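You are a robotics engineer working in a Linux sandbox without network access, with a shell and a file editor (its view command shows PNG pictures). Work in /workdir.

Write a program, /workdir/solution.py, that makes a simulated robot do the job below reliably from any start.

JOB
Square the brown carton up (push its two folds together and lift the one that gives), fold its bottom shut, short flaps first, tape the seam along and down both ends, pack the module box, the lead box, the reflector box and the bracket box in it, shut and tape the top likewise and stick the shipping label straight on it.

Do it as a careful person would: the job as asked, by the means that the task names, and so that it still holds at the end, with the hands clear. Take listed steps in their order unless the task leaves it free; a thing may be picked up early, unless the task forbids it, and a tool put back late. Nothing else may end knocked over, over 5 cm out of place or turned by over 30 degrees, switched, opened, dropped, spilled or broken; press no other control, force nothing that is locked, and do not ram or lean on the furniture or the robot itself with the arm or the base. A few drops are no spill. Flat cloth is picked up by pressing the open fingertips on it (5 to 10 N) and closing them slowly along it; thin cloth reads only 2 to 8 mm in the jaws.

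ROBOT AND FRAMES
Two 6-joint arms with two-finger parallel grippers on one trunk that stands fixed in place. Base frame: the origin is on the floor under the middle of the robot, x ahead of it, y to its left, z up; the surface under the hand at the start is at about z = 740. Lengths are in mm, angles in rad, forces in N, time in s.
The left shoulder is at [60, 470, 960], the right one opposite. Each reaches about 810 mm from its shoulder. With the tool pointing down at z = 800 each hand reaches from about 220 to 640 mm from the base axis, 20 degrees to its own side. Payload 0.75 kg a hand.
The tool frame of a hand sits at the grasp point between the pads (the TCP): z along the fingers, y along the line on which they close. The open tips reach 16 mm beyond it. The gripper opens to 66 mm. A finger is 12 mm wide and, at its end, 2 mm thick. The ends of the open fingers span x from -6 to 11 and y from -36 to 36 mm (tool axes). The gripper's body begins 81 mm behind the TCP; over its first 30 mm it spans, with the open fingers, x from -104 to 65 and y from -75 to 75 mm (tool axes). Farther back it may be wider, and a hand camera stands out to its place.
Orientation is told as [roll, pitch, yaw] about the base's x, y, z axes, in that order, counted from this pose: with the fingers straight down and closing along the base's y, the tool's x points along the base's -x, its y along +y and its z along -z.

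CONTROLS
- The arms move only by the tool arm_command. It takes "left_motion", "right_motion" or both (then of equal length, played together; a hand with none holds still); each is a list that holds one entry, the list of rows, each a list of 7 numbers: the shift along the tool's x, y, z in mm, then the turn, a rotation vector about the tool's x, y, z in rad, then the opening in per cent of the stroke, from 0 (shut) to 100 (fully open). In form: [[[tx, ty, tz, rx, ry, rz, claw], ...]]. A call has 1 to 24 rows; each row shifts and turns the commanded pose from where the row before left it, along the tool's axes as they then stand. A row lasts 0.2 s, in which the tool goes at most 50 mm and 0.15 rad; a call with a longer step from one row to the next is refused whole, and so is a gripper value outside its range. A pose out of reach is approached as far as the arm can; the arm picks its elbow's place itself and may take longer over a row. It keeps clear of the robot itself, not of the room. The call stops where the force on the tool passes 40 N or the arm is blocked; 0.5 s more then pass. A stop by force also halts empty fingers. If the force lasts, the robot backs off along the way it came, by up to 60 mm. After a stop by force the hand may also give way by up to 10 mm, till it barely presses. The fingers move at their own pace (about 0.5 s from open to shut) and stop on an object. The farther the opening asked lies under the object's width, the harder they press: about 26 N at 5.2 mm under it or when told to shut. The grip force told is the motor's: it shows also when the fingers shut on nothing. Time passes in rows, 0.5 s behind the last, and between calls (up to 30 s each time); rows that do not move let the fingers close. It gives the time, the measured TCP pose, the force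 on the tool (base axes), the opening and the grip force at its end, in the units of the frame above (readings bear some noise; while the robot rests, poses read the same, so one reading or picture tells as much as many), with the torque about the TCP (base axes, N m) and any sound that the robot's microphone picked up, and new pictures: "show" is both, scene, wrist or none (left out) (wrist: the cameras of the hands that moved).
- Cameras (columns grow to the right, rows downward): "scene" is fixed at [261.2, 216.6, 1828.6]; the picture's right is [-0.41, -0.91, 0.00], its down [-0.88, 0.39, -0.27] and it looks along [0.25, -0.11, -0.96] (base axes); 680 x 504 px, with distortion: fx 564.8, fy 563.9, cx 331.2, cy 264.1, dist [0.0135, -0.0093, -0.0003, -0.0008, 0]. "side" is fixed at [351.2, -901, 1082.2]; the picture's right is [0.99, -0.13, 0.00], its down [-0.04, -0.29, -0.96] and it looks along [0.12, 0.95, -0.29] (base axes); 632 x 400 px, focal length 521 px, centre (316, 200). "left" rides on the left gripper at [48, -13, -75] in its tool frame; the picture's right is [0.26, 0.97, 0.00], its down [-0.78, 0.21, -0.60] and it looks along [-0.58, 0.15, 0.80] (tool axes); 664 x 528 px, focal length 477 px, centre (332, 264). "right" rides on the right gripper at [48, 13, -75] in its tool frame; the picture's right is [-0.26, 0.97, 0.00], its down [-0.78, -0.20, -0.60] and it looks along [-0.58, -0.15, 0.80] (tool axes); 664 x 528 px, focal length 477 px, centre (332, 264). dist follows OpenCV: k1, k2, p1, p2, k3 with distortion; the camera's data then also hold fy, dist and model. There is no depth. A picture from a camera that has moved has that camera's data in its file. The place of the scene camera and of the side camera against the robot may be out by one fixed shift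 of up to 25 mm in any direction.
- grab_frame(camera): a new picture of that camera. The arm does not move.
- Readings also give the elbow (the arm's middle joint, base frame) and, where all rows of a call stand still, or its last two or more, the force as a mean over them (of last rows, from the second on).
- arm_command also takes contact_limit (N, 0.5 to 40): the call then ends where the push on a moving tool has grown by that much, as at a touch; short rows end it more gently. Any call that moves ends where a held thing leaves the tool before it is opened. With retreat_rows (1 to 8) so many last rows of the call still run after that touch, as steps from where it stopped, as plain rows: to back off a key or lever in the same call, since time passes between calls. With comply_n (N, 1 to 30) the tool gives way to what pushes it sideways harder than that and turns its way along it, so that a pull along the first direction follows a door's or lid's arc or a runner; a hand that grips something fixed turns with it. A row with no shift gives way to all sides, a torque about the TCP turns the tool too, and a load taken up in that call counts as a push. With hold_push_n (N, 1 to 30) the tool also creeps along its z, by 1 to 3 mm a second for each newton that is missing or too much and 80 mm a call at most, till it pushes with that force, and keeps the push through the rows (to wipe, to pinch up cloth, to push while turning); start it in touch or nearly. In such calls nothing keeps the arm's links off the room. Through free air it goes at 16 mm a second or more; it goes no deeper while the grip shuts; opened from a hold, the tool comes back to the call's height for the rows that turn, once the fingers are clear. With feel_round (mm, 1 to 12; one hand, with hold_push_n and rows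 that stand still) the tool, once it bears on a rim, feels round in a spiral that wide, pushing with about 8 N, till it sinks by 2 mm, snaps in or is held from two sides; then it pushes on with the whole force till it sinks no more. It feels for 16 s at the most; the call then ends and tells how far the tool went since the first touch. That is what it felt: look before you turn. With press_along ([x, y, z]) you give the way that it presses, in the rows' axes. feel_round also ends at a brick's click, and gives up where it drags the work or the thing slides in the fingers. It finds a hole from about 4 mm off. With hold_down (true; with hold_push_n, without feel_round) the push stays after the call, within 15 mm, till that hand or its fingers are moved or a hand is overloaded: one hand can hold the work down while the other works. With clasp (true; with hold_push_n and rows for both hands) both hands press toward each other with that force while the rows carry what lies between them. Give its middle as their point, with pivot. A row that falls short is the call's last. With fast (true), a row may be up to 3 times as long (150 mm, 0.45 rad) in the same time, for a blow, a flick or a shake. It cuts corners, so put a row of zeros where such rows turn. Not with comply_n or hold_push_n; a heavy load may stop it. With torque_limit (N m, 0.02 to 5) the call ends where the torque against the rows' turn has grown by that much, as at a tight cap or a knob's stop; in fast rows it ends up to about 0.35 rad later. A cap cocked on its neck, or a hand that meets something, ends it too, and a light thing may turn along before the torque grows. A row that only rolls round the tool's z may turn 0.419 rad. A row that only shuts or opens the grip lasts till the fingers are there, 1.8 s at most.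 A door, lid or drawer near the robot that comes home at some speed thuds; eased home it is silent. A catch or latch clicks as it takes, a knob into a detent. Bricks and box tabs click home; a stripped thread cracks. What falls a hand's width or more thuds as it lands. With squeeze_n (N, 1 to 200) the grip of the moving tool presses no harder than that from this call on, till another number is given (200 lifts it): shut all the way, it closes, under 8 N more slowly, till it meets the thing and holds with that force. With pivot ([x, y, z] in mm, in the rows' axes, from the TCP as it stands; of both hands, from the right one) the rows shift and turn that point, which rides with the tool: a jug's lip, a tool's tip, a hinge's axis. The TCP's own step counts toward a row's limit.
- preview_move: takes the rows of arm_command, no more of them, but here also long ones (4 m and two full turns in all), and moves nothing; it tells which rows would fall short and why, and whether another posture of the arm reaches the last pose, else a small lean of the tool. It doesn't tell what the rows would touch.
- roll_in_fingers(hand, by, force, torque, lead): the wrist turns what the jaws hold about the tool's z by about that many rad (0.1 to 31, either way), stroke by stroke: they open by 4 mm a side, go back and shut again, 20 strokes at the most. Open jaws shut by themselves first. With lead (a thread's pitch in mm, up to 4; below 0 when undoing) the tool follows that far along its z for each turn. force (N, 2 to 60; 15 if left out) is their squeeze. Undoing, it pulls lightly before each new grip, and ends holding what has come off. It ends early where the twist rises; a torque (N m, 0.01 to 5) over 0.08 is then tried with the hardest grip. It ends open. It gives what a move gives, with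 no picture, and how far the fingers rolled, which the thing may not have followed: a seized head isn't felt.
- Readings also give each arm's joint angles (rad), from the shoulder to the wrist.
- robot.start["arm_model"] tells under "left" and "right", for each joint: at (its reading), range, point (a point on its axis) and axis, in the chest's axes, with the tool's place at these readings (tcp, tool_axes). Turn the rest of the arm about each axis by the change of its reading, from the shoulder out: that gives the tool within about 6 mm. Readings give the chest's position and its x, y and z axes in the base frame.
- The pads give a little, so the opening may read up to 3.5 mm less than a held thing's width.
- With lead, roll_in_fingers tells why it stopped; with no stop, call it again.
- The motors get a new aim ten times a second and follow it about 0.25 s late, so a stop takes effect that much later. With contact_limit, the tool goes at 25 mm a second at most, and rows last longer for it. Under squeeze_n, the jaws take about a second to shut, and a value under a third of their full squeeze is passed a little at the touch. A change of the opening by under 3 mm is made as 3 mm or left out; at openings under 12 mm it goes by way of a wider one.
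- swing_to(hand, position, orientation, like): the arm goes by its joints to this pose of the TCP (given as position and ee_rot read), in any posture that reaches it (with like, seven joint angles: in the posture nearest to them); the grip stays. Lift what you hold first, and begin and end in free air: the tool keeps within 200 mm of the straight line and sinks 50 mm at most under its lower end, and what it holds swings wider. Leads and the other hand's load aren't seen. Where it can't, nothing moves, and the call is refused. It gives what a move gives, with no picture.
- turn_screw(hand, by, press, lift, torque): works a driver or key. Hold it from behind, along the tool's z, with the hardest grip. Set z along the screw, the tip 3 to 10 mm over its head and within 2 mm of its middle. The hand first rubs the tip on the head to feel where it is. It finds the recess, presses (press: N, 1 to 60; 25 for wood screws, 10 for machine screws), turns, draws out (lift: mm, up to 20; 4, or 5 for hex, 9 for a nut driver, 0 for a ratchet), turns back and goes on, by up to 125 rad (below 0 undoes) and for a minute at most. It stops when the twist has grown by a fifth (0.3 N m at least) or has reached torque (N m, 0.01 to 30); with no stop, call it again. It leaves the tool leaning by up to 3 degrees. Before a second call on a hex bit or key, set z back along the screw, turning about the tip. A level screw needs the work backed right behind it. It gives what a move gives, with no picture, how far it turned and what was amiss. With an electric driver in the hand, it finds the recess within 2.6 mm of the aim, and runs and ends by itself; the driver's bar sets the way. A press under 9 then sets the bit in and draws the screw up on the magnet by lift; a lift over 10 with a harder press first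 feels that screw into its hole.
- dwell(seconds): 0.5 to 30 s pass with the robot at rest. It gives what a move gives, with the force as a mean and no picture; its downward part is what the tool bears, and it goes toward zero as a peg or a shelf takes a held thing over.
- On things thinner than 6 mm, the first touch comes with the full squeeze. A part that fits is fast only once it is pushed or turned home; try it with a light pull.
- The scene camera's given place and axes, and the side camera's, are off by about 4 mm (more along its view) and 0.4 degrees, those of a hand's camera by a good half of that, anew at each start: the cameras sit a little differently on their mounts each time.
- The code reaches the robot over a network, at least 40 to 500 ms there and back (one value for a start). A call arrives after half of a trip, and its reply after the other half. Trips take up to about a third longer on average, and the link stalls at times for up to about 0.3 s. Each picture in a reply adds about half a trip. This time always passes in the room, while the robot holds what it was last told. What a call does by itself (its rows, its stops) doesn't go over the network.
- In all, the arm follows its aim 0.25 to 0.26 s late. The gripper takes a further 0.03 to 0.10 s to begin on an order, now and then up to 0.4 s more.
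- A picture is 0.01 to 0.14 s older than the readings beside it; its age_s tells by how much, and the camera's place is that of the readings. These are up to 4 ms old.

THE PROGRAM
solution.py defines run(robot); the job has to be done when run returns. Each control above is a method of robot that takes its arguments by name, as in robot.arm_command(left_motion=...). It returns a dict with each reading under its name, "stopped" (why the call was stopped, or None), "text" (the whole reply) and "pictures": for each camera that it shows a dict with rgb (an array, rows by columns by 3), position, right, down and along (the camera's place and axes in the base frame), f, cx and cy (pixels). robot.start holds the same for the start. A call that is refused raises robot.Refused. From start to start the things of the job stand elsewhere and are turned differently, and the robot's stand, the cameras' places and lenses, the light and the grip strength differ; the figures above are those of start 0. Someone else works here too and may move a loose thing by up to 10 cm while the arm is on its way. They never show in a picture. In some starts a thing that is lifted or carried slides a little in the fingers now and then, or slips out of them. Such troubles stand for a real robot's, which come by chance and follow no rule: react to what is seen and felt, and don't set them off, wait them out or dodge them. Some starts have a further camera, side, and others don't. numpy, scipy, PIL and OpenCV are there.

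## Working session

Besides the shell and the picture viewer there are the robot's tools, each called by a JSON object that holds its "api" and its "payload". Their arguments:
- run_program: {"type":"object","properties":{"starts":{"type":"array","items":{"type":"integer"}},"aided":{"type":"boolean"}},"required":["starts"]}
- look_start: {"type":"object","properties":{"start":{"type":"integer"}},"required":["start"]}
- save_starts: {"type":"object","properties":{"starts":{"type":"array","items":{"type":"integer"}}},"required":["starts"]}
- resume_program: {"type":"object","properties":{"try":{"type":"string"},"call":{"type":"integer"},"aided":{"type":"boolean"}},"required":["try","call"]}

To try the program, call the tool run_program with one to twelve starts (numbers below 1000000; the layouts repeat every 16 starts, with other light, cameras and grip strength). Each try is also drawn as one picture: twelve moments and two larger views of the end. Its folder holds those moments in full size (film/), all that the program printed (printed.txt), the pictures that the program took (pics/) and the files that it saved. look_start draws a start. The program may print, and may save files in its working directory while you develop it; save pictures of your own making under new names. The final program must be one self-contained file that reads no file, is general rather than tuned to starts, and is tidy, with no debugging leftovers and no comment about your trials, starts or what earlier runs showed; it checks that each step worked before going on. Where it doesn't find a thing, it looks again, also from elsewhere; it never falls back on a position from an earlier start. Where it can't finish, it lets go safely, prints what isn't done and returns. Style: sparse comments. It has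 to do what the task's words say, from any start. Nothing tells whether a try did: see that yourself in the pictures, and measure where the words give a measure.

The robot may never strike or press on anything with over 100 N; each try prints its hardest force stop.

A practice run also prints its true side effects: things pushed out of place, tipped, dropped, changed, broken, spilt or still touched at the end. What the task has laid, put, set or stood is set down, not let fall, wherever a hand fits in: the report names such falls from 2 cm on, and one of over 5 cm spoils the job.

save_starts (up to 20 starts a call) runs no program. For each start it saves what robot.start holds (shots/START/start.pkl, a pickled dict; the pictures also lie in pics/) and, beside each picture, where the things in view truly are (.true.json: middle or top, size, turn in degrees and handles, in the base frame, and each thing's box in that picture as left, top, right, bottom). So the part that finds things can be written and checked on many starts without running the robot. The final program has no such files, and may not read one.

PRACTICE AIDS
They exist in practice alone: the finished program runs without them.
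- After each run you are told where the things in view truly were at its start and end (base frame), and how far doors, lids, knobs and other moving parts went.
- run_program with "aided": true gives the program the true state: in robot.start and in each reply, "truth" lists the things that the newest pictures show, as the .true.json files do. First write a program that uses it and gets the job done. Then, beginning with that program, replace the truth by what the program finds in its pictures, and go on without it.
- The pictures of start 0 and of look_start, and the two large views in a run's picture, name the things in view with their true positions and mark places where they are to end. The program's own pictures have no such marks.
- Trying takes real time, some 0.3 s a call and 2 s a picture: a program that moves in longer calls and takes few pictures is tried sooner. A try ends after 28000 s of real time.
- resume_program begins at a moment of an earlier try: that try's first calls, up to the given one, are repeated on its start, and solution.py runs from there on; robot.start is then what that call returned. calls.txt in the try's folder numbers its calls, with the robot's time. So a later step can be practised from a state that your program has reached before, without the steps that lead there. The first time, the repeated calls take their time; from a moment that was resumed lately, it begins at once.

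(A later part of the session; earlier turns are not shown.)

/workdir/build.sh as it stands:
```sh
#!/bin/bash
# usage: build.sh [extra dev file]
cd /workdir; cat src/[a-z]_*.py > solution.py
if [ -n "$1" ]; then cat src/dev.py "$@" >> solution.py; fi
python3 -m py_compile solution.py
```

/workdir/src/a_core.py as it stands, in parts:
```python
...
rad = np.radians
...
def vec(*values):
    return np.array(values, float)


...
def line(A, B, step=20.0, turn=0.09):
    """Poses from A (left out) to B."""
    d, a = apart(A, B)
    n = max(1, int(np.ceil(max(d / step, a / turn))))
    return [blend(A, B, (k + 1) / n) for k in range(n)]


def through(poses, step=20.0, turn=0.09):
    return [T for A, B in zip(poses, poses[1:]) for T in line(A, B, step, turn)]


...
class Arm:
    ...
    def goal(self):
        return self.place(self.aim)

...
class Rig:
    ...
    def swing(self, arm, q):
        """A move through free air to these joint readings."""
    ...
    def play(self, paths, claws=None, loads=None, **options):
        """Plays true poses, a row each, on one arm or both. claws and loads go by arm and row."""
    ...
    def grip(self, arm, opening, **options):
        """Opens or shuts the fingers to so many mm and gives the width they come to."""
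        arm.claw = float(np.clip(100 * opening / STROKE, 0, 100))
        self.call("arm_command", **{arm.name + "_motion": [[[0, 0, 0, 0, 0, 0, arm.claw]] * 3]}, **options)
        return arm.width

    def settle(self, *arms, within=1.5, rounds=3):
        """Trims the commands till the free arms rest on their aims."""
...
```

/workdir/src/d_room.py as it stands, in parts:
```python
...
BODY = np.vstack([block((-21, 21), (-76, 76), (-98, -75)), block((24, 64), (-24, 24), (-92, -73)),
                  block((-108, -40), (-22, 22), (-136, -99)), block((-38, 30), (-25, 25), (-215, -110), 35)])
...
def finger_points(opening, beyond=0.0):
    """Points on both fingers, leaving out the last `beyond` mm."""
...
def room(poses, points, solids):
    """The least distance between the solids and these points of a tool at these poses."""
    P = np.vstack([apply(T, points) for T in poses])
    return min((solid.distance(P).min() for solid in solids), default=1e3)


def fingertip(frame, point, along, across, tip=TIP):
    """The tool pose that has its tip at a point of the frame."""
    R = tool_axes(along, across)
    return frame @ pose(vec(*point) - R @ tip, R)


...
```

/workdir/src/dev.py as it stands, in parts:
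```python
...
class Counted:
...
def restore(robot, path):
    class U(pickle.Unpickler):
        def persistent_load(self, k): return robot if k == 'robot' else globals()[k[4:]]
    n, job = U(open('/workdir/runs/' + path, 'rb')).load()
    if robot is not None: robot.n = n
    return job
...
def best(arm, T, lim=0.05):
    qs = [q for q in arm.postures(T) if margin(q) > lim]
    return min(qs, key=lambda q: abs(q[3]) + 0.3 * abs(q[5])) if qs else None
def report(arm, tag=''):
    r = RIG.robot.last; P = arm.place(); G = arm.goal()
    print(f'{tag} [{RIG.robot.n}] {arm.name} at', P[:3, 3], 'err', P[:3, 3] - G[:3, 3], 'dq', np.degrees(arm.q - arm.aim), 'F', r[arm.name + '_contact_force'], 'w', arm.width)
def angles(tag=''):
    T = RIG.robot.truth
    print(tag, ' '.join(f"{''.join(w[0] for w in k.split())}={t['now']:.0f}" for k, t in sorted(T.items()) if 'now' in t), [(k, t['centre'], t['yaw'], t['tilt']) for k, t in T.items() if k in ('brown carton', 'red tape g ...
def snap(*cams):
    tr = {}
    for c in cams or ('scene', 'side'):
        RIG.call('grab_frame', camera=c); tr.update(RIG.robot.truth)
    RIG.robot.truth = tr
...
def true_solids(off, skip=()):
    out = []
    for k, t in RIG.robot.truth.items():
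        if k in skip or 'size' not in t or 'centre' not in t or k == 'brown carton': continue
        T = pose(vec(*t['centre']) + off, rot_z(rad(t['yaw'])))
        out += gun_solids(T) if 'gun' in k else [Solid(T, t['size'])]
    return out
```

```bash
cd /workdir; cat src/b_vision.py src/c_calib.py
```

```text
# ---------------------------------------------------------------- pictures

class View:
    """A picture with its camera."""

    def __init__(self, picture, white=None):
        self.rgb = np.asarray(picture["rgb"], np.float32) * (np.float32(1) if white is None else np.float32(white))
        self.T = camera_pose(picture)
        self.focal = vec(picture["f"], picture.get("fy", picture["f"]))
        self.centre = vec(picture["cx"], picture["cy"])
        self.dist = picture.get("dist")
        self.q = None

    def project(self, points, T=None):
        Q = apply(inv(self.T if T is None else T), points)
        u = Q[..., :2] / np.maximum(Q[..., 2:], 1.0)
        if self.dist is not None:
            k1, k2, p1, p2, k3 = self.dist
            x, y = u[..., :1], u[..., 1:]
            r = np.minimum(x * x + y * y, 1.5)
            u = u * (1 + r * (k1 + r * (k2 + r * k3))) + np.concatenate(
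                [2 * p1 * x * y + p2 * (r + 2 * x * x), p1 * (r + 2 * y * y) + 2 * p2 * x * y], -1)
        return u * self.focal + self.centre

    def rays(self, pixels):
        u = (np.asarray(pixels, float) - self.centre) / self.focal
        if self.dist is not None:
            u = cv2.undistortPoints(u.reshape(-1, 1, 2), np.eye(3), np.asarray(self.dist, float)).reshape(u.shape)
        return np.concatenate([u, np.ones_like(u[..., :1])], -1) @ self.T[:3, :3].T

    def on_plane(self, pixels, z):
        d = self.rays(pixels)
        return self.T[:3, 3] + d * (z - self.T[2, 3]) / d[..., 2:]

    def sample(self, image, pixels, outside=0):
        g = np.clip(pixels, -9, 9000).astype(np.float32)
        return cv2.remap(image, g[..., 0], g[..., 1], cv2.INTER_LINEAR, borderValue=outside)

    def flatten(self, frame, xs, ys, image=None):
        """The picture as it falls on the frame's xy plane; rows go with xs, columns with ys."""
        X, Y = np.meshgrid(xs, ys, indexing="ij")
        return self.sample(self.rgb if image is None else image,
                           self.project(apply(frame, np.stack([X, Y, 0 * X], -1))))

    def warmth(self):
        return (self.rgb[..., 0] - self.rgb[..., 2]) / (self.rgb.sum(2) + 40)

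    def brightness(self):
        return np.log(self.rgb.sum(2) + 30)

    def fingers(self):
        """Where the robot's own dark parts fill the picture."""
        dark = (self.rgb.sum(2) < 190) & (np.abs(self.warmth()) < 0.1)
        dark = cv2.morphologyEx(dark.astype(np.uint8), cv2.MORPH_OPEN, np.ones((15, 15)))
        return cv2.dilate(dark, np.ones((9, 9))).astype(np.float32)


def outline(segments, spacing):
    """Points, directions and kinds along (from, to, kind) segments."""
    P, D, K = [], [], []
    for a, b, kind in segments:
        a, b = vec(*a), vec(*b)
        n = max(2, int(np.linalg.norm(b - a) / spacing) + 1)
        P.append(np.linspace(a, b, n))
        D += [unit(b - a)] * n
        K += [kind] * n
    return np.vstack(P), np.array(D), np.array(K)


def search(view, T, P, D, reach, score, hidden):
    """Seeks the best score across each point's line. Gives which were found, where, and the normals."""
    u = view.project(P, T)
    t = view.project(P + D, T) - u
    t /= np.linalg.norm(t, axis=1, keepdims=True) + 1e-9
    n = np.column_stack([t[:, 1], -t[:, 0]])
    s = np.arange(-reach - 8, reach + 9)
    grid = u[:, None] + n[:, None] * s[None, :, None]

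    def profile(image, outside=0):
        return np.mean([view.sample(image, grid + k * t[:, None], outside) for k in (-3, -1.5, 0, 1.5, 3)], 0)

    value = score(profile)
    value[cv2.dilate((profile(hidden, 1) > 0).astype(np.uint8), np.ones((1, 5))) > 0] = 0
    value[:, :8] = value[:, -8:] = 0
    i = value.argmax(1).clip(1, len(s) - 2)
    a, b, c = (value[np.arange(len(P)), i + k] for k in (-1, 0, 1))
    offset = s[i] + 0.5 * (a - c) / (a - 2 * b + c - 1e-9)
    return (b > 1) & (a > 0) & (c > 0), u + n * offset[:, None], n


# ---------------------------------------------------------------- calibration on the flat carton

LENGTH, WIDTH, HEIGHT, FLAP = 220.0, 150.0, 101.0, 76.0
RIM, CREASE = 0, 1


def flat_outline():
    """Rims and creases of the flat carton, from the middle of the wall that it lies on."""
    segments = []
    for s in (1, -1):
        for a, b, kind in [((126.5, -250, 11.5), (126.5, -50, 11.5), RIM), ((126.5, -30, 3), (126.5, 100, 3), RIM),
                           ((120, 107.3, 5), (58, 107.3, 5), RIM), ((58, -257, 11.5), (120, -257, 11.5), RIM),
                           ((42, 110, 6), (8, 110, 6), RIM), ((8, -260.4, 11.5), (42, -260.4, 11.5), RIM),
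                           ((56, -40, 11), (116, -40, 11), CREASE), ((8, -40, 11), (40, -40, 11), CREASE),
                           ((50.5, -250, 12), (50.5, -50, 12), CREASE), ((47, -30, 11), (47, 100, 7), CREASE)]:
            a, b = vec(*a) * (s, 1, 1), vec(*b) * (s, 1, 1)
            segments.append((a, b, kind) if s > 0 else (b, a, kind))
    return outline(segments, 14)


FLAT = flat_outline()
FLAT_MIDDLE = vec(0, -75, 8)


def match_flat(view, frame, reaches):
    """Fits the camera to the flat carton at `frame`. Gives the matched points and how well they fit."""
    P, D, kinds = apply(frame, FLAT[0]), FLAT[1] @ frame[:3, :3].T, FLAT[2]
    warmth, brightness, hidden = view.warmth(), view.brightness(), view.fingers()
    blur = np.clip(2.2 * view.focal[0] / np.linalg.norm(view.T[:3, 3] - frame[:3, 3]), 1.5, 3)

    def score(profile):
        rim = gaussian_filter1d(profile(warmth), 1.5, axis=1, order=1) / 0.02
        crease = gaussian_filter1d(profile(brightness), blur, axis=1, order=2) / 0.0008
        return np.where(kinds[:, None] == RIM, rim, crease)

    x = np.zeros(6)
    for reach in reaches:
        ok, found, n = search(view, nudged(view.T, x), P, D, reach, score, hidden)
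        ok &= (kinds == RIM) | (reach < 20)
        if ok.sum() < 20:
            return None
        fit = least_squares(lambda v: np.r_[((view.project(P[ok], nudged(view.T, v)) - found[ok]) * n[ok]).sum(1),
                                            v[:3] / (30 if reach < 20 else 8), v[3:] * 10],
                            x, loss="soft_l1", f_scale=max(1, reach / 10))
        x = fit.x
    good = np.abs(fit.fun[:-6]) < 1.5
    if good.sum() < 70 or good.mean() < 0.75:
        return None
    return FLAT[0][ok][good], found[ok][good], n[ok][good]


def spot_flat(view):
    """The flat carton's frame, roughly, from the scene camera."""
    cell = 4.0
    xs, ys = np.arange(60, 860, cell), np.arange(-560, 560, cell)
    rgb = view.flatten(pose((0, 0, TABLE + 8)), xs, ys)
    total = rgb.sum(2) + 1
    warm = (rgb[..., 0] - rgb[..., 2]) / total
    green = (rgb[..., 1] - rgb[..., 2]) / total
    card = ((warm > 0.11) & (warm < 0.36) & (green > 0.3 * warm) & (green < 0.75 * warm) & (total > 130))
    card = card.astype(np.float32)
    g = np.arange(-62, 63) * cell
    best = (0, None)
    for yaw in rad(np.arange(-44, 45, 2)):
        u = np.abs(g[:, None] * np.cos(yaw) + g[None] * np.sin(yaw))
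        v = np.abs(-g[:, None] * np.sin(yaw) + g[None] * np.cos(yaw))
        inner = (u < 126) & (v < 185)
        kernel = (inner * 2.0 - ((u < 146) & (v < 205))).astype(np.float32) / inner.sum()
        match = cv2.filter2D(card, -1, kernel, borderType=cv2.BORDER_CONSTANT)
        i, j = np.unravel_index(match.argmax(), match.shape)
        if match[i, j] > best[0]:
            best = (match[i, j], planar(xs[i], ys[j], yaw) @ pose((0, -FLAT_MIDDLE[1], 0)))
    return best[1] if best[0] > 0.55 else None


def aim_camera(arm, eye, target, spin):
    """The tool pose that puts the arm's camera at `eye`, looking at `target`."""
    along = unit(target - eye)
    right = unit(np.cross(vec(np.cos(spin), np.sin(spin), 0), along))
    return pose(eye, np.column_stack([right, np.cross(along, right), along])) @ inv(arm.mount)


def survey_postures(arm, frame, count):
    """Postures that show the flat carton and differ as much as they can."""
    rng = np.random.default_rng(1)
    middle = apply(frame, FLAT_MIDDLE)
    found = []
    for _ in range(4000):
        eye = middle + (rng.uniform(-170, 70), arm.side * rng.uniform(-100, 290), rng.uniform(220, 400))
        T = aim_camera(arm, eye, middle, rng.uniform(-np.pi, np.pi))
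        if T[2, 3] < 900 or T[2, 2] > -0.45 or np.linalg.norm(eye - middle) < 310:
            continue
        body = apply(T, [(-104, 0, -110), (0, 0, -200), (0, 0, 0)])
        if body[:, 0].min() < 230 or body[:, 0].max() > middle[0] + 130:
            continue
        found += [q for q in arm.postures(T) if margin(q) > 0.2 and q[2] > 0.55 and abs(q[3]) < 1.45 and q[4] > 0.3]
    if len(found) < count:
        raise Failed("the carton lies out of the hands' sight")
    found = np.array(found)
    scaled = (found - found.mean(0)) / found.std(0)
    chosen = [np.linalg.norm(scaled, axis=1).argmax()]
    while len(chosen) < count:
        chosen.append(np.linalg.norm(scaled[:, None] - scaled[chosen], axis=2).min(1).argmax())
    return sorted(found[chosen], key=lambda q: q[5])


def adjust(rig, scene, shots, frames):
    """Solves for both arms' errors, the scene camera's and the carton's frames from all matches."""
    arm_spread = np.r_[rad([1.2, 1, 1, 3, 3, 4]), [5] * 3, rad([0.6] * 3), [2] * 3, rad([0.3] * 3)]
    spread = np.r_[arm_spread, arm_spread, [14] * 3, rad([0.45] * 3), [300, 300, 1] * len(frames)]

    def unpack(v):
        x = v * spread
        for k, arm in enumerate(rig.arms):
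            arm.calibrate(x[18 * k:18 * k + 18])
        return x[36:42], [nudged(F, np.r_[d[:2], 0, 0, 0, d[2]]) for F, d in zip(frames, x[42:].reshape(-1, 3))]

    def misses(v):
        error, placed = unpack(v)
        out = []
        for arm, view, k, (P, found, n) in shots:
            T = arm.place(view.q) @ arm.lens @ arm.mount if arm else nudged(scene, error)
            out.append(((view.project(apply(placed[k], P), T) - found) * n).sum(1))
        return out

    v = least_squares(lambda v: np.concatenate([0.4 * m for m in misses(v)] + [v]), np.zeros(len(spread)),
                      loss="soft_l1", f_scale=1.0, max_nfev=25).x
    spreads = [float(np.sqrt(np.mean(m ** 2))) for m in misses(v)]
    rig.scene_error, placed = unpack(v)
    return placed, spreads


def park(rig, arm):
    T = pose((210, 660 * arm.side, 1080), DOWN)
    return rig.swing(arm, min(arm.postures(T), key=lambda q: abs(q[3])))


def calibrate(rig):
    """Calibrates arms and cameras on the flat carton and gives its frame."""
    for arm in rig.arms:
        park(rig, arm)
    view = rig.look()
    scene = view.T
    frame = spot_flat(view)
    shots = [(None, view, 0, match_flat(view, frame, (14, 8, 5, 4)))]
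    for arm in rig.arms:
        for q in survey_postures(arm, frame, 8):
            if rig.swing(arm, q):
                rig.call("dwell", seconds=0.5)
                view = rig.look(arm)
                match = match_flat(view, frame, (80, 50, 30, 16, 8, 6))
                if match:
                    shots.append((arm, view, 0, match))
        park(rig, arm)
    (frame,), _ = adjust(rig, scene, shots, [frame])
    return frame
```

```bash
cd /workdir; cat src/d_room.py src/dev.py tmp/lib.py tmp/m.py tmp/e7.py
```

```text
# ---------------------------------------------------------------- room to move

class Solid:
    """A box about the origin of T, its upright edges rounded off by `radius`."""

    def __init__(self, T, size, radius=0.0):
        self.T, self.size, self.radius = T, vec(*size), radius

    def distance(self, points):
        d = np.abs(apply(inv(self.T), points)) - self.size / 2
        flat = d[..., :2] + self.radius
        side = np.linalg.norm(np.maximum(flat, 0), axis=-1) + np.minimum(flat.max(-1), 0) - self.radius
        d = np.stack([side, d[..., 2]], -1)
        return np.linalg.norm(np.maximum(d, 0), axis=-1) + np.minimum(d.max(-1), 0)


def block(xs, ys, zs, spacing=22):
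    axes = [np.linspace(a, b, 2 + int(abs(b - a) / spacing)) for a, b in (xs, ys, zs)]
    return np.stack(np.meshgrid(*axes), -1).reshape(-1, 3)


BODY = np.vstack([block((-21, 21), (-76, 76), (-98, -75)), block((24, 64), (-24, 24), (-92, -73)),
                  block((-108, -40), (-22, 22), (-136, -99)), block((-38, 30), (-25, 25), (-215, -110), 35)])
PLATE = Solid(pose((-20, 0, 808)), (400, 1300, 50))
TOP = Solid(pose((600, 0, TABLE - 50)), (1000, 3000, 100))
TIP = vec(3, 0, 16)


def finger_points(opening, beyond=0.0):
    """Points on both fingers, leaving out the last `beyond` mm."""
    points = []
    for back in np.linspace(beyond, 66, 6):
        t = back / 66
        for x in (-3 - 23 * t, 3, 9 + 18 * t):
            for y in (opening / 2 + 8 * t, opening / 2 + 2.5 + 27 * t):
                points += [(x, y, 16 - back), (x, -y, 16 - back)]
    return np.array(points)


def room(poses, points, solids):
    """The least distance between the solids and these points of a tool at these poses."""
    P = np.vstack([apply(T, points) for T in poses])
    return min((solid.distance(P).min() for solid in solids), default=1e3)


def fingertip(frame, point, along, across, tip=TIP):
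    """The tool pose that has its tip at a point of the frame."""
    R = tool_axes(along, across)
    return frame @ pose(vec(*point) - R @ tip, R)


def posture_for(arm, poses, near=None):
    """The posture at the first pose from which the arm passes through them all with most to spare."""
    best = (-1.0, None)
    for first in arm.postures(poses[0]):
        q, spare = first, 1.0
        for T in poses:
            last, q = q, arm.solve(T, q)
            if q is None:
                spare = -1.0
                break
            spare = min(spare, margin(q), 0.6 * (q[2] - 0.33), 0.9 - np.abs(q - last).max())
        if near is not None:
            spare -= 0.01 * np.abs(first - near).sum()
        if spare > best[0]:
            best = (spare, first)
    return best


ROLLER, BLADE, ROLL = vec(142, -50, 0), vec(130.5, -24.5, 0), vec(37, 9.5, 0)
HANDLE = vec(-88.5, -18, 0)


def gun_solids(T):
    return [Solid(T @ pose(ROLL), (106, 106, 58), 53), Solid(T @ pose(HANDLE), (130, 22, 34)),
            Solid(T @ pose(ROLLER), (24, 24, 54), 12), Solid(T @ pose((112, -22, 0), rot_z(-0.9)), (75, 28, 52))]


# ---- development harness
import os, pickle, time, json
np.set_printoptions(precision=1, suppress=True, linewidth=200)
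class Counted:
    def __init__(self, robot):
        self._r = robot; self.n = 0; self.start = robot.start; self.Refused = robot.Refused; self.last = robot.start; self.truth = {}
    def __getattr__(self, name):
        f = getattr(self._r, name)
        def g(**k):
            r = f(**k); self.n += 1
            if 'time' in r: self.last = r
            if r.get('pictures'):
                self.truth = {t['name'].replace('brown carton ', ''): t for t in r.get('truth', [])}
            return r
        return g
def _enc(o):
    if isinstance(o, (list, tuple)): return type(o)(_enc(v) for v in o)
    if isinstance(o, dict): return {k: _enc(v) for k, v in o.items()}
    return o
class _P(pickle.Pickler):
    def persistent_id(self, o):
        if isinstance(o, type) and globals().get(o.__name__) is o and o.__module__ == Counted.__module__: return 'cls:' + o.__name__
        if isinstance(o, Counted): return 'robot'
def checkpoint(job, name):
    robot = job.rig.robot
    _P(open(f'ck_{name}.pkl', 'wb')).dump((robot.n, job))
    print(f'== checkpoint {name}: call {robot.n} t {robot.last["time"]}')
def restore(robot, path):
    class U(pickle.Unpickler):
        def persistent_load(self, k): return robot if k == 'robot' else globals()[k[4:]]
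    n, job = U(open('/workdir/runs/' + path, 'rb')).load()
    if robot is not None: robot.n = n
    return job
class Bag: pass
def keep(name, obj): _P(open(name + '.pkl', 'wb')).dump((0, obj))
def best(arm, T, lim=0.05):
    qs = [q for q in arm.postures(T) if margin(q) > lim]
    return min(qs, key=lambda q: abs(q[3]) + 0.3 * abs(q[5])) if qs else None
def report(arm, tag=''):
    r = RIG.robot.last; P = arm.place(); G = arm.goal()
    print(f'{tag} [{RIG.robot.n}] {arm.name} at', P[:3, 3], 'err', P[:3, 3] - G[:3, 3], 'dq', np.degrees(arm.q - arm.aim), 'F', r[arm.name + '_contact_force'], 'w', arm.width)
def angles(tag=''):
    T = RIG.robot.truth
    print(tag, ' '.join(f"{''.join(w[0] for w in k.split())}={t['now']:.0f}" for k, t in sorted(T.items()) if 'now' in t), [(k, t['centre'], t['yaw'], t['tilt']) for k, t in T.items() if k in ('brown carton', 'red tape gun')])
def snap(*cams):
    tr = {}
    for c in cams or ('scene', 'side'):
        RIG.call('grab_frame', camera=c); tr.update(RIG.robot.truth)
    RIG.robot.truth = tr
def quiet_truth(): pass
TIP = vec(3, 0, 16)
def tip_pose(F, p, along, across, tip=TIP):
    R = tool_axes(along, across)
    return F @ pose(vec(*p) - R @ tip, R)
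def true_solids(off, skip=()):
    out = []
    for k, t in RIG.robot.truth.items():
        if k in skip or 'size' not in t or 'centre' not in t or k == 'brown carton': continue
        T = pose(vec(*t['centre']) + off, rot_z(rad(t['yaw'])))
        out += gun_solids(T) if 'gun' in k else [Solid(T, t['size'])]
    return out
import glob
for _f in sorted(glob.glob('/workdir/src/[a-z]_*.py')) + ['/workdir/src/dev.py']: exec(compile(open(_f).read(), _f, 'exec'))
def bgr(a): return np.clip(a, 0, 255).astype(np.uint8)[..., ::-1].copy()
def show(ims, cols, sc=1):
    ims=[cv2.resize(i,None,fx=sc,fy=sc,interpolation=cv2.INTER_AREA) for i in ims]
    H=max(i.shape[0] for i in ims); W=max(i.shape[1] for i in ims)
    ims=[cv2.copyMakeBorder(i,0,H-i.shape[0],0,W-i.shape[1],0) for i in ims]
    while len(ims)%cols: ims.append(np.zeros_like(ims[0]))
    cv2.imwrite('/workdir/tmp/m.png',np.vstack([np.hstack(ims[i:i+cols]) for i in range(0,len(ims),cols)]))
import sys, cv2, numpy as np, glob
# usage: m.py cols scale files...
cols=int(sys.argv[1]); sc=float(sys.argv[2]); fs=sys.argv[3:]
ims=[]
for f in fs:
    crop=None
    if ':' in f: f,c=f.split(':'); crop=[int(v) for v in c.split(',')]
    im=cv2.imread(f)
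    if crop: im=im[crop[1]:crop[3],crop[0]:crop[2]]
    im=cv2.resize(im,None,fx=sc,fy=sc,interpolation=cv2.INTER_AREA if sc<1 else cv2.INTER_CUBIC)
    cv2.putText(im,f.split('/')[-1][:-4],(3,14),0,0.5,(0,255,255),1)
    ims.append(im)
H=max(i.shape[0] for i in ims); W=max(i.shape[1] for i in ims)
ims=[cv2.copyMakeBorder(i,0,H-i.shape[0],0,W-i.shape[1],0) for i in ims]
while len(ims)%cols: ims.append(np.zeros_like(ims[0]))
cv2.imwrite('/workdir/tmp/m.png',np.vstack([np.hstack(ims[i:i+cols]) for i in range(0,len(ims),cols)]))
def run(robot):
    global RIG
    robot = Counted(robot); job = restore(robot, '008_start13/ck_cal.pkl'); RIG = rig = job.rig
    L, R = rig.left, rig.right; F = job.frame
    snap(); job.off = vec(-1.3, 2.5, 0); S = true_solids(job.off)
    X = -30
    def lt(y, z, a=25): return fingertip(F, (X, y, z), (0, -np.sin(rad(a)), -np.cos(rad(a))), (0, 1, 0))
    def rt(y, z, a): return fingertip(F, (X, y, z), (0, np.sin(rad(a)), -np.cos(rad(a))), (0, 1, 0), vec(3, 2, 16))
    pts = np.vstack([BODY, finger_points(0)])
    print(room([lt(120,0)], pts, S), room([rt(-270,0,15)], pts, S))
    rig.swing(L, best(L, lt(120, 80))); rig.grip(L, 0); rig.swing(R, best(R, rt(-270, 80, 15))); rig.grip(R, 0)
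    rig.play({L: line(L.goal(), lt(120, 8)), R: line(R.goal(), rt(-270, 8, 15))}); rig.settle(L, R); report(L); report(R)
    rig.play({L: through([L.goal(), lt(120, 0), lt(112, 0)], 4), R: through([R.goal(), rt(-270, 2, 15), rt(-254, 2, 15)], 5)}); report(L); report(R)
    snap(); angles()
    def arc(psi):
        r = np.interp(psi, [0, 40], [144, 132]); a = np.interp(psi, [3, 50], [15, 60])
        return rt(-110 - r * np.cos(rad(psi)), 2 + r * np.sin(rad(psi)), a)
    for a, b in [(0, 14), (14, 40), (40, 65)]:
        rig.play({R: [arc(p) for p in np.arange(a + 1, b + .1, 1 if a == 0 else 2)]}); report(L); report(R); snap(); angles()
    rig.play({R: [arc(p) for p in np.arange(62, 29, -3)]}); snap(); angles('back')
    rig.play({R: [arc(p) for p in np.arange(32, 66, 3)]}); snap(); angles()
    checkpoint(job, 'half')
```

View /workdir/start0/pics/000_scene.png

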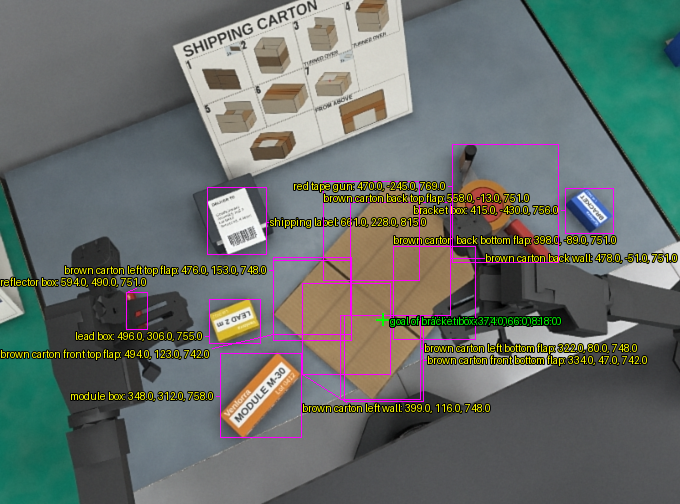

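```bash
cd /workdir; ls runs/011_start13 runs/011_start13/film runs/011_start13/pics | head -80; tail -50 runs/011_start13/printed.txt
```

```text
runs/011_start13:
calls.txt
ck_half.pkl
film
film.png
pics
printed.txt
solution.py

runs/011_start13/film:
00_67s.png
01_70s.png
02_77s.png
03_83s.png
04_84s.png
05_88s.png
06_88s.png
07_92s.png
08_94s.png
09_97s.png
10_101s.png
11_101s.png

runs/011_start13/pics:
066_scene.json
066_scene.png
067_side.json
067_side.png
079_scene.json
079_scene.png
080_side.json
080_side.png
082_scene.json
082_scene.png
083_side.json
083_side.png
085_scene.json
085_scene.png
086_side.json
086_side.png
088_scene.json
088_scene.png
089_side.json
089_side.png
091_scene.json
091_scene.png
092_side.json
092_side.png
094_scene.json
094_scene.png
095_side.json
095_side.png
7.667951047584324 111.53409988400334
 [63] left at [396.1 184.5 762. ] err [-0.2  0.3 -0.5] dq [ 0.   0.   0.  -0.2 -0.1  0.1] F [-5.2, 3.6, 2.9] w 0.0
 [63] right at [ 397.6 -219.4  760.8] err [ 0.  -0.7 -2.1] dq [-0.2  0.3  0.1  0.7 -0.3 -0.8] F [-1.8, 0.0, -2.7] w 0.0
 [64] left at [400.5 177.5 754.2] err [ 4.1  1.3 -0.3] dq [-0.3  0.2 -0.4 -0.4 -0.3  0. ] F [-4.6, 7.0, 2.5] w 0.0
 [64] right at [ 401.8 -205.7  758.1] err [ 4.3 -3.   1.1] dq [-0.7 -0.1 -0.1  0.3  0.  -1.2] F [-5.8, -6.8, 2.2] w 0.0
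 bbf=0 btf=0 bw=178 fbf=0 lbf=0 ltf=0 lw=2 rbf=-0 rw=2 [('red tape gun', [454.0, -310.0, 769.0], 0.0, 0)]
 [67] left at [400.8 177.5 754.3] err [ 4.4  1.3 -0.2] dq [-0.3  0.2 -0.4 -0.6 -0.3  0. ] F [-7.6, 10.5, 8.9] w 0.0
 [67] right at [ 400.9 -206.2  786.1] err [ 3.4 -9.3 -3.3] dq [-1.2  0.3  0.2 -0.8  0.1 -0.3] F [7.5, -4.8, -5.3] w 0.0
 bbf=0 btf=0 bw=178 fbf=0 lbf=0 ltf=0 lw=2 rbf=-0 rtf=-0 rw=2 [('red tape gun', [454.0, -310.0, 769.0], 0.0, 0)]
 [70] left at [402.4 181.1 753.7] err [ 6.   4.9 -0.8] dq [-0.8  0.2 -0.4 -0.9 -0.1  0.7] F [-8.2, 17.5, 14.7] w 0.0
 [70] right at [ 418.6 -200.2  831.5] err [ 21.2 -31.3  -2.6] dq [-4.5 -0.4  0.4 -1.5 -1.  -1.1] F [-0.3, -32.4, 7.9] w 0.0
 bbf=0 bw=178 fbf=0 ftf=0 lbf=0 ltf=0 lw=2 rbf=-0 rtf=-0 rw=2 [('red tape gun', [454.0, -310.0, 769.0], 0.0, 0)]
stopped: stopped in row 7 (right hand): the force on the tool passed its limit at 40 N (the readings are from after the stop); the commanded pose is now the measured one
 [73] left at [403.  180.5 754.3] err [ 6.7  4.4 -0.2] dq [-0.8  0.2 -0.4 -0.6 -0.2  0.4] F [-1.2, -0.1, -0.3] w 0.0
 [73] right at [ 416.2 -176.4  849.3] err [0. 0. 0.] dq [0. 0. 0. 0. 0. 0.] F [-0.8, -0.7, -0.6] w 0.0
 bbf=0 btf=0 bw=178 fbf=-0 lbf=0 ltf=0 lw=2 rbf=-0 rtf=-0 rw=2 [('red tape gun', [454.0, -310.0, 769.0], 0.0, 0), ('brown carton', [434.0, 64.0, 778.0], -87.0, 19)]
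back bbf=0 bw=178 fbf=-0 lbf=0 ltf=0 lw=2 rbf=-0 rtf=-0 rw=2 [('brown carton', [433.0, 66.0, 775.0], -89.0, 17), ('red tape gun', [454.0, -310.0, 769.0], 0.0, 0)]
 bbf=0 bw=178 fbf=-0 lbf=0 ltf=0 lw=2 rbf=-0 rtf=-0 rw=2 [('brown carton', [434.0, 74.0, 794.0], -88.0, 28)]
== checkpoint half: call 81 t 100.6
```

```bash
cd /workdir; python3 tmp/m.py 2 1.2 runs/011_start13/pics/080_side.png runs/011_start13/pics/083_side.png runs/011_start13/pics/086_side.png runs/011_start13/pics/089_side.png; python3 -c "
import json;d=json.load(open('shots/13/pics/000_scene.true.json'))
for t in (d if isinstance(d,list) else d.get('things',d)): print(t)"
```

```text
{'name': 'brown carton', 'centre': [425.0, 55.0, 742.0], 'size': [220.0, 101.0, 4.0], 'yaw': -90.0, 'tilt': 0, 'foot_top_z': [740.0, 743.0]}
{'name': 'module box', 'centre': [305.0, 272.0, 758.0], 'size': [150.0, 58.0, 36.0], 'yaw': -105.0, 'tilt': 0, 'foot_top_z': [740.0, 776.0], 'box': [190, 256, 266, 323]}
{'name': 'brown carton inside', 'top': [380.0, 55.0, 818.0], 'size': [208.0, 138.0], 'yaw': -90.0}
{'name': 'lead box', 'centre': [445.0, 244.0, 755.0], 'size': [80.0, 55.0, 30.0], 'yaw': 174.0, 'tilt': 0, 'foot_top_z': [740.0, 770.0], 'box': [247, 211, 289, 258]}
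{'name': 'reflector box', 'centre': [401.0, 463.0, 751.0], 'size': [70.0, 52.0, 22.0], 'yaw': 10.0, 'tilt': 0, 'foot_top_z': [740.0, 762.0], 'box': [149, 197, 184, 235]}
{'name': 'bracket box', 'centre': [419.0, -461.0, 756.0], 'size': [76.0, 44.0, 32.0], 'yaw': 79.0, 'tilt': 0, 'foot_top_z': [740.0, 772.0], 'box': [560, 353, 611, 394]}
{'name': 'shipping label', 'centre': [555.0, 270.0, 815.0], 'size': [76.0, 114.0, 0.0], 'yaw': -90.0, 'tilt': 0, 'foot_top_z': [814.0, 816.0], 'box': [247, 145, 303, 206]}
{'name': 'brown carton back bottom flap', 'centre': [336.0, -95.0, 751.0], 'handles': [[306.0, -131.0, 751.0]], 'moves': 'turns', 'axis': [0.0, -1.0, 0.0], 'pivot': [374.0, -95.0, 751.0], 'now': 0.0, 'shut_open': [90.0, 0.0], 'box': [353, 307, 455, 375]}
{'name': 'brown carton front bottom flap', 'centre': [336.0, 55.0, 742.0], 'handles': [[306.0, 91.0, 742.0]], 'moves': 'turns', 'axis': [0.0, 1.0, 0.0], 'pivot': [374.0, 55.0, 742.0], 'now': 0.0, 'shut_open': [90.0, 0.0], 'box': [277, 306, 357, 333]}
{'name': 'brown carton right bottom flap', 'centre': [340.0, -130.0, 744.0], 'handles': [[310.0, -106.0, 744.0]], 'moves': 'turns', 'axis': [0.0, 1.0, -0.03], 'pivot': [378.0, -130.0, 744.0], 'now': -0.0, 'shut_open': [90.0, 0.0]}
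{'name': 'brown carton left bottom flap', 'centre': [340.0, 90.0, 748.0], 'handles': [[310.0, 66.0, 749.0]], 'moves': 'turns', 'axis': [0.0, -1.0, 0.03], 'pivot': [378.0, 90.0, 748.0], 'now': 0.0, 'shut_open': [90.0, 0.0], 'box': [277, 278, 355, 330]}
{'name': 'label feeder', 'centre': [581.0, 270.0, 777.0], 'size': [120.0, 118.0, 75.0], 'yaw': -90.0, 'tilt': 0, 'foot_top_z': [740.0, 815.0], 'box': [244, 130, 318, 207]}
{'name': 'brown carton back wall', 'centre': [425.0, -95.0, 751.0], 'moves': 'turns', 'axis': [-1.0, 0.0, 0.0], 'pivot': [425.0, -205.0, 749.0], 'now': 178.0, 'shut_open': [90.0, 0.0], 'box': [355, 261, 473, 347]}
{'name': 'brown carton right wall', 'centre': [425.0, -130.0, 744.0], 'moves': 'turns', 'axis': [-1.0, 0.0, 0.0], 'pivot': [425.0, -55.0, 743.0], 'now': 2.0, 'shut_open': [90.0, 0.0]}
{'name': 'brown carton left wall', 'centre': [425.0, 90.0, 748.0], 'moves': 'turns', 'axis': [-1.0, 0.0, 0.0], 'pivot': [425.0, 15.0, 749.0], 'now': 2.0, 'shut_open': [90.0, 0.0], 'box': [290, 237, 373, 304]}
{'name': 'brown carton back top flap', 'centre': [514.0, -95.0, 751.0], 'handles': [[544.0, -95.0, 751.0]], 'moves': 'turns', 'axis': [0.0, 1.0, 0.0], 'pivot': [476.0, -95.0, 751.0], 'now': 0.0, 'shut_open': [90.0, 0.0], 'box': [375, 230, 483, 299]}
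```

View /workdir/tmp/m.png

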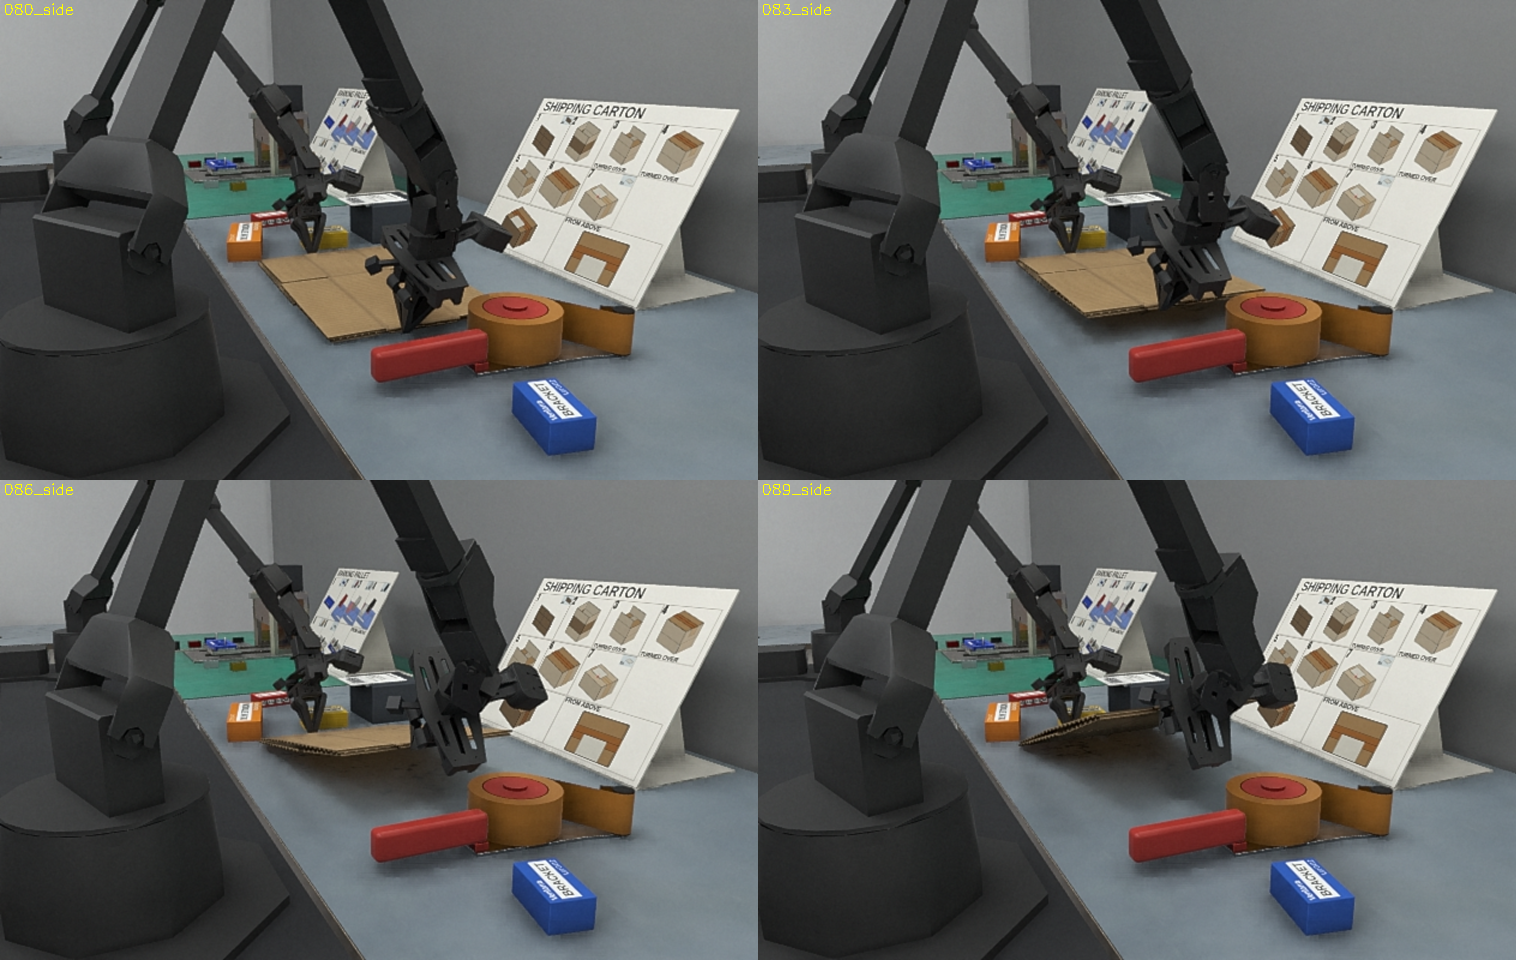

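```bash
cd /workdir
cat > tmp/e8.py <<'E'
def run(robot):
    global RIG
    robot = Counted(robot); job = restore(robot, '008_start13/ck_cal.pkl'); RIG = rig = job.rig
    L, R = rig.left, rig.right; F = job.frame
    snap(); job.off = vec(-1.3, 2.5, 0); S = true_solids(job.off)
    X = -40
    def lt(y, z, a=38): return fingertip(F, (X, y, z), (0, -np.sin(rad(a)), -np.cos(rad(a))), (0, 1, 0), vec(3, 2, 16))
    def rt(y, z, a): return fingertip(F, (X, y, z), (0, np.sin(rad(a)), -np.cos(rad(a))), (0, 1, 0), vec(3, 2, 16))
    pts = np.vstack([BODY, finger_points(0)])
    print(room([lt(120,0)], pts, S), room([rt(-270,0,5)], pts, S))
    rig.swing(L, best(L, lt(122, 80))); rig.grip(L, 0); rig.swing(R, best(R, rt(-270, 80, 5))); rig.grip(R, 0)
    rig.play({L: line(L.goal(), lt(122, 8)), R: line(R.goal(), rt(-270, 8, 5))}); rig.settle(L, R); report(L); report(R)
    rig.play({L: through([L.goal(), lt(122, -4), lt(114, -4)], 4), R: through([R.goal(), rt(-270, 2, 5), rt(-254, 2, 5)], 5)}); report(L); report(R)
    snap('left', 'right', 'side'); angles()
    for y, z in [(-246, 3), (-238, 5), (-232, 8), (-228, 16), (-226, 28)]:
        rig.play({R: line(R.goal(), rt(y, z, 5), 2)}); report(L); report(R); snap('side'); angles()
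    snap('left', 'right', 'scene'); angles()
E
./build.sh tmp/e8.py
```

```text
(no output)
```

{"api": "resume_program", "payload": {"try": "008_start13", "call": 53, "aided": true}}

```text
start 13: the program ran to its end; ended at 95 s after 27 calls; force stops 0; side effects: wp carton is still touched; wp carton back is still touched; wp lead is still touched; picture: runs/012_start13/film.png
truly, at the start (base frame, mm): brown carton middle [425.0, 55.0, 742.0], turned -90.0 degrees; module box middle [305.0, 272.0, 758.0], turned -105.0 degrees; brown carton inside top [380.0, 55.0, 818.0], turned -90.0 degrees; lead box middle [445.0, 244.0, 755.0], turned 174.0 degrees; reflector box middle [401.0, 463.0, 751.0], turned 10.0 degrees; bracket box middle [419.0, -461.0, 756.0], turned 79.0 degrees; shipping label middle [555.0, 270.0, 815.0], turned -90.0 degrees; brown carton back bottom flap middle [336.0, -95.0, 751.0], turned to 0.0 degrees (shut 90.0, open 0.0); brown carton front bottom flap middle [336.0, 55.0, 742.0], turned to 0.0 degrees (shut 90.0, open 0.0); brown carton right bottom flap middle [340.0, -130.0, 744.0], turned to -0.0 degrees (shut 90.0, open 0.0); brown carton left bottom flap middle [340.0, 90.0, 748.0], turned to 0.0 degrees (shut 90.0, open 0.0); label feeder middle [581.0, 270.0, 777.0], turned -90.0 degrees; brown carton back wall middle [425.0, -95.0, 751.0], turned to 178.0 degrees (shut 90.0, open 0.0); brown carton right wall middle [425.0, -130.0, 744.0], turned to 2.0 degrees (shut 90.0, open 0.0); brown carton left wall middle [425.0, 90.0, 748.0], turned to 2.0 degrees (shut 90.0, open 0.0); brown carton back top flap middle [514.0, -95.0, 751.0], turned to 0.0 degrees (shut 90.0, open 0.0)
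truly, at the end (base frame, mm): brown carton middle [432.0, 62.0, 748.0], turned -90.0 degrees; module box middle [305.0, 272.0, 758.0], turned -105.0 degrees; brown carton inside top [387.0, 65.0, 824.0], turned -90.0 degrees; lead box middle [450.0, 246.0, 755.0], turned 174.0 degrees; reflector box middle [401.0, 463.0, 751.0], turned 10.0 degrees; bracket box middle [419.0, -461.0, 756.0], turned 79.0 degrees; shipping label middle [555.0, 270.0, 815.0], turned -90.0 degrees; brown carton right wall middle [431.0, -123.0, 757.0], turned to 2.0 degrees (shut 90.0, open 0.0); brown carton left wall middle [432.0, 97.0, 753.0], turned to 2.0 degrees (shut 90.0, open 0.0); brown carton right bottom flap middle [346.0, -122.0, 757.0], turned to 0.0 degrees (shut 90.0, open 0.0); brown carton left bottom flap middle [347.0, 98.0, 753.0], turned to 0.0 degrees (shut 90.0, open 0.0); brown carton back wall middle [431.0, -88.0, 762.0], turned to 178.0 degrees (shut 90.0, open 0.0); brown carton back bottom flap middle [342.0, -87.0, 762.0], turned to 0.0 degrees (shut 90.0, open 0.0); brown carton front bottom flap middle [343.0, 62.0, 748.0], turned to 0.1 degrees (shut 90.0, open 0.0); red tape gun middle [454.0, -310.0, 769.0], turned 0.0 degrees; brown carton left top flap middle [517.0, 96.0, 753.0], turned to 0.0 degrees (shut 90.0, open 0.0)
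truly, parts that move: brown carton back bottom flap turns from 90 (shut) to 0 (open) degrees: 0 at the start, 0 to 0 on the way, 0 at the end; brown carton front bottom flap turns from 90 (shut) to 0 (open) degrees: 0 at the start, 0 to 0.1 on the way, 0.1 at the end; brown carton right bottom flap turns from 90 (shut) to 0 (open) degrees: -0 at the start, -0 to -0 on the way, 0 at the end; brown carton left bottom flap turns from 90 (shut) to 0 (open) degrees: 0 at the start, 0 to 0 on the way, 0 at the end; brown carton back wall turns from 90 (shut) to 0 (open) degrees: 178 at the start, 178 to 178 on the way, 178 at the end; brown carton right wall turns from 90 (shut) to 0 (open) degrees: 2 at the start, 2 to 2 on the way, 2 at the end; brown carton left wall turns from 90 (shut) to 0 (open) degrees: 2 at the start, 2 to 2 on the way, 2 at the end; brown carton back top flap turns from 90 (shut) to 0 (open) degrees: 0 at the start, 0 to 0 on the way, 0 at the end
3.1, -2.7, 0.8] w 0.0
 [64] left at [391.7 181.5 753.8] err [5.4 1.8 3.9] dq [-0.5 -0.5 -0.2 -0.2 -0.1 -0.2] F [-11.8, 13.8, 16.2] w 0.0
 [64] right at [ 389.7 -205.3  757.3] err [ 2.2 -5.3 -0.5] dq [-0.6  0.1 -0.  -0.5  0.4 -0.1] F [-8.3, -12.9, 6.9] w 0.0
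 bbf=0 bw=178 fbf=0 lbf=0 ltf=0 lw=2 rbf=-0 rw=2 [('brown carton', [427.0, 58.0, 743.0], -91.0, 1), ('red tape gun', [454.0, -310.0, 769.0], 0.0, 0)]
 [68] left at [393.3 181.4 753.9] err [6.9 1.8 4.1] dq [-0.5 -0.5 -0.2  0.1 -0.4 -0.4] F [-10.1, 14.0, 15.3] w 0.0
 [68] right at [ 390.9 -204.4  757.4] err [  3.4 -12.4  -1.4] dq [-1.4  0.   0.2 -0.8  1.  -0.5] F [-12.8, -21.7, 10.0] w 0.0
 bbf=0 bw=178 fbf=0 lbf=0 ltf=0 lw=2 rbf=-0 rw=2 [('brown carton', [428.0, 58.0, 743.0], -91.0, 1), ('red tape gun', [454.0, -310.0, 769.0], 0.0, 0)]
 [70] left at [393.6 181.8 753.9] err [7.2 2.1 4.1] dq [-0.5 -0.5 -0.2  0.1 -0.4 -0.6] F [-9.7, 15.7, 16.5] w 0.0
 [70] right at [ 391.7 -204.2  757.4] err [  4.2 -20.2  -3.4] dq [-2.1  0.1  0.7 -1.3  1.2 -0.7] F [-13.6, -28.0, 10.6] w 0.0
 bbf=0 bw=178 fbf=0 lbf=0 ltf=0 lw=2 rbf=0 rw=2 [('brown carton', [429.0, 59.0, 743.0], -91.0, 1), ('red tape gun', [454.0, -310.0, 769.0], 0.0, 0)]
 [72] left at [394.2 182.4 753.9] err [7.8 2.8 4.1] dq [-0.7 -0.5 -0.2  0.1 -0.4 -0.9] F [-9.2, 16.7, 17.7] w 0.0
 [72] right at [ 394.2 -203.8  757.6] err [  6.7 -25.8  -6.2] dq [-2.7  0.4  0.8 -1.7  1.2 -1. ] F [-9.5, -31.6, 7.8] w 0.0
 bbf=0 bw=178 fbf=0 lbf=0 ltf=0 lw=2 rbf=0 rw=2 [('brown carton', [430.0, 59.0, 743.0], -90.0, 1), ('red tape gun', [454.0, -310.0, 769.0], 0.0, 0)]
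 [74] left at [394.7 183.5 753.2] err [8.3 3.9 3.4] dq [-0.8 -0.4 -0.2  0.  -0.5 -1. ] F [-9.9, 16.9, 18.2] w 0.0
 [74] right at [ 393.9 -203.   760. ] err [  6.5 -29.  -11.8] dq [-2.8  1.1  0.8 -2.2  1.1 -0.5] F [-0.6, -24.5, -6.0] w 0.0
 bbf=0 bw=178 fbf=0 lbf=0 ltf=0 lw=2 rbf=0 rw=2 [('brown carton', [431.0, 60.0, 743.0], -90.0, 0), ('red tape gun', [454.0, -310.0, 769.0], 0.0, 0)]
 [76] left at [396.2 184.2 753.4] err [9.8 4.5 3.5] dq [-0.9 -0.4 -0.4 -0.1 -0.7 -1.4] F [-7.7, 17.5, 18.0] w 0.0
 [76] right at [ 395.5 -200.9  774.3] err [  8.1 -28.9  -9.4] dq [-2.9  0.7  1.  -2.1  0.9 -0.6] F [-1.5, -26.1, -4.3] w 0.0
 bbf=0 bw=178 fbf=0 lbf=0 ltf=0 lw=2 rbf=0 rw=2 [('brown carton', [432.0, 61.0, 748.0], -90.0, 2), ('red tape gun', [454.0, -310.0, 769.0], 0.0, 0)]
 bbf=0 bw=178 fbf=0 lbf=0 ltf=0 lw=2 rbf=0 rw=2 [('brown carton', [432.0, 62.0, 748.0], -90.0, 2), ('red tape gun', [454.0, -310.0, 769.0], 0.0, 0)]
```

```bash
cd /workdir; ls runs/012_start13/pics | grep -v json | tr '\n' ' '; python3 tmp/m.py 2 1.0 $(ls runs/012_start13/pics/*_left.png runs/012_start13/pics/*_right.png)
```

```text
066_scene.png 067_side.png 079_left.png 080_right.png 081_side.png 083_side.png 086_side.png 088_side.png 090_side.png 093_side.png 094_left.png 095_right.png 096_scene.png 
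```

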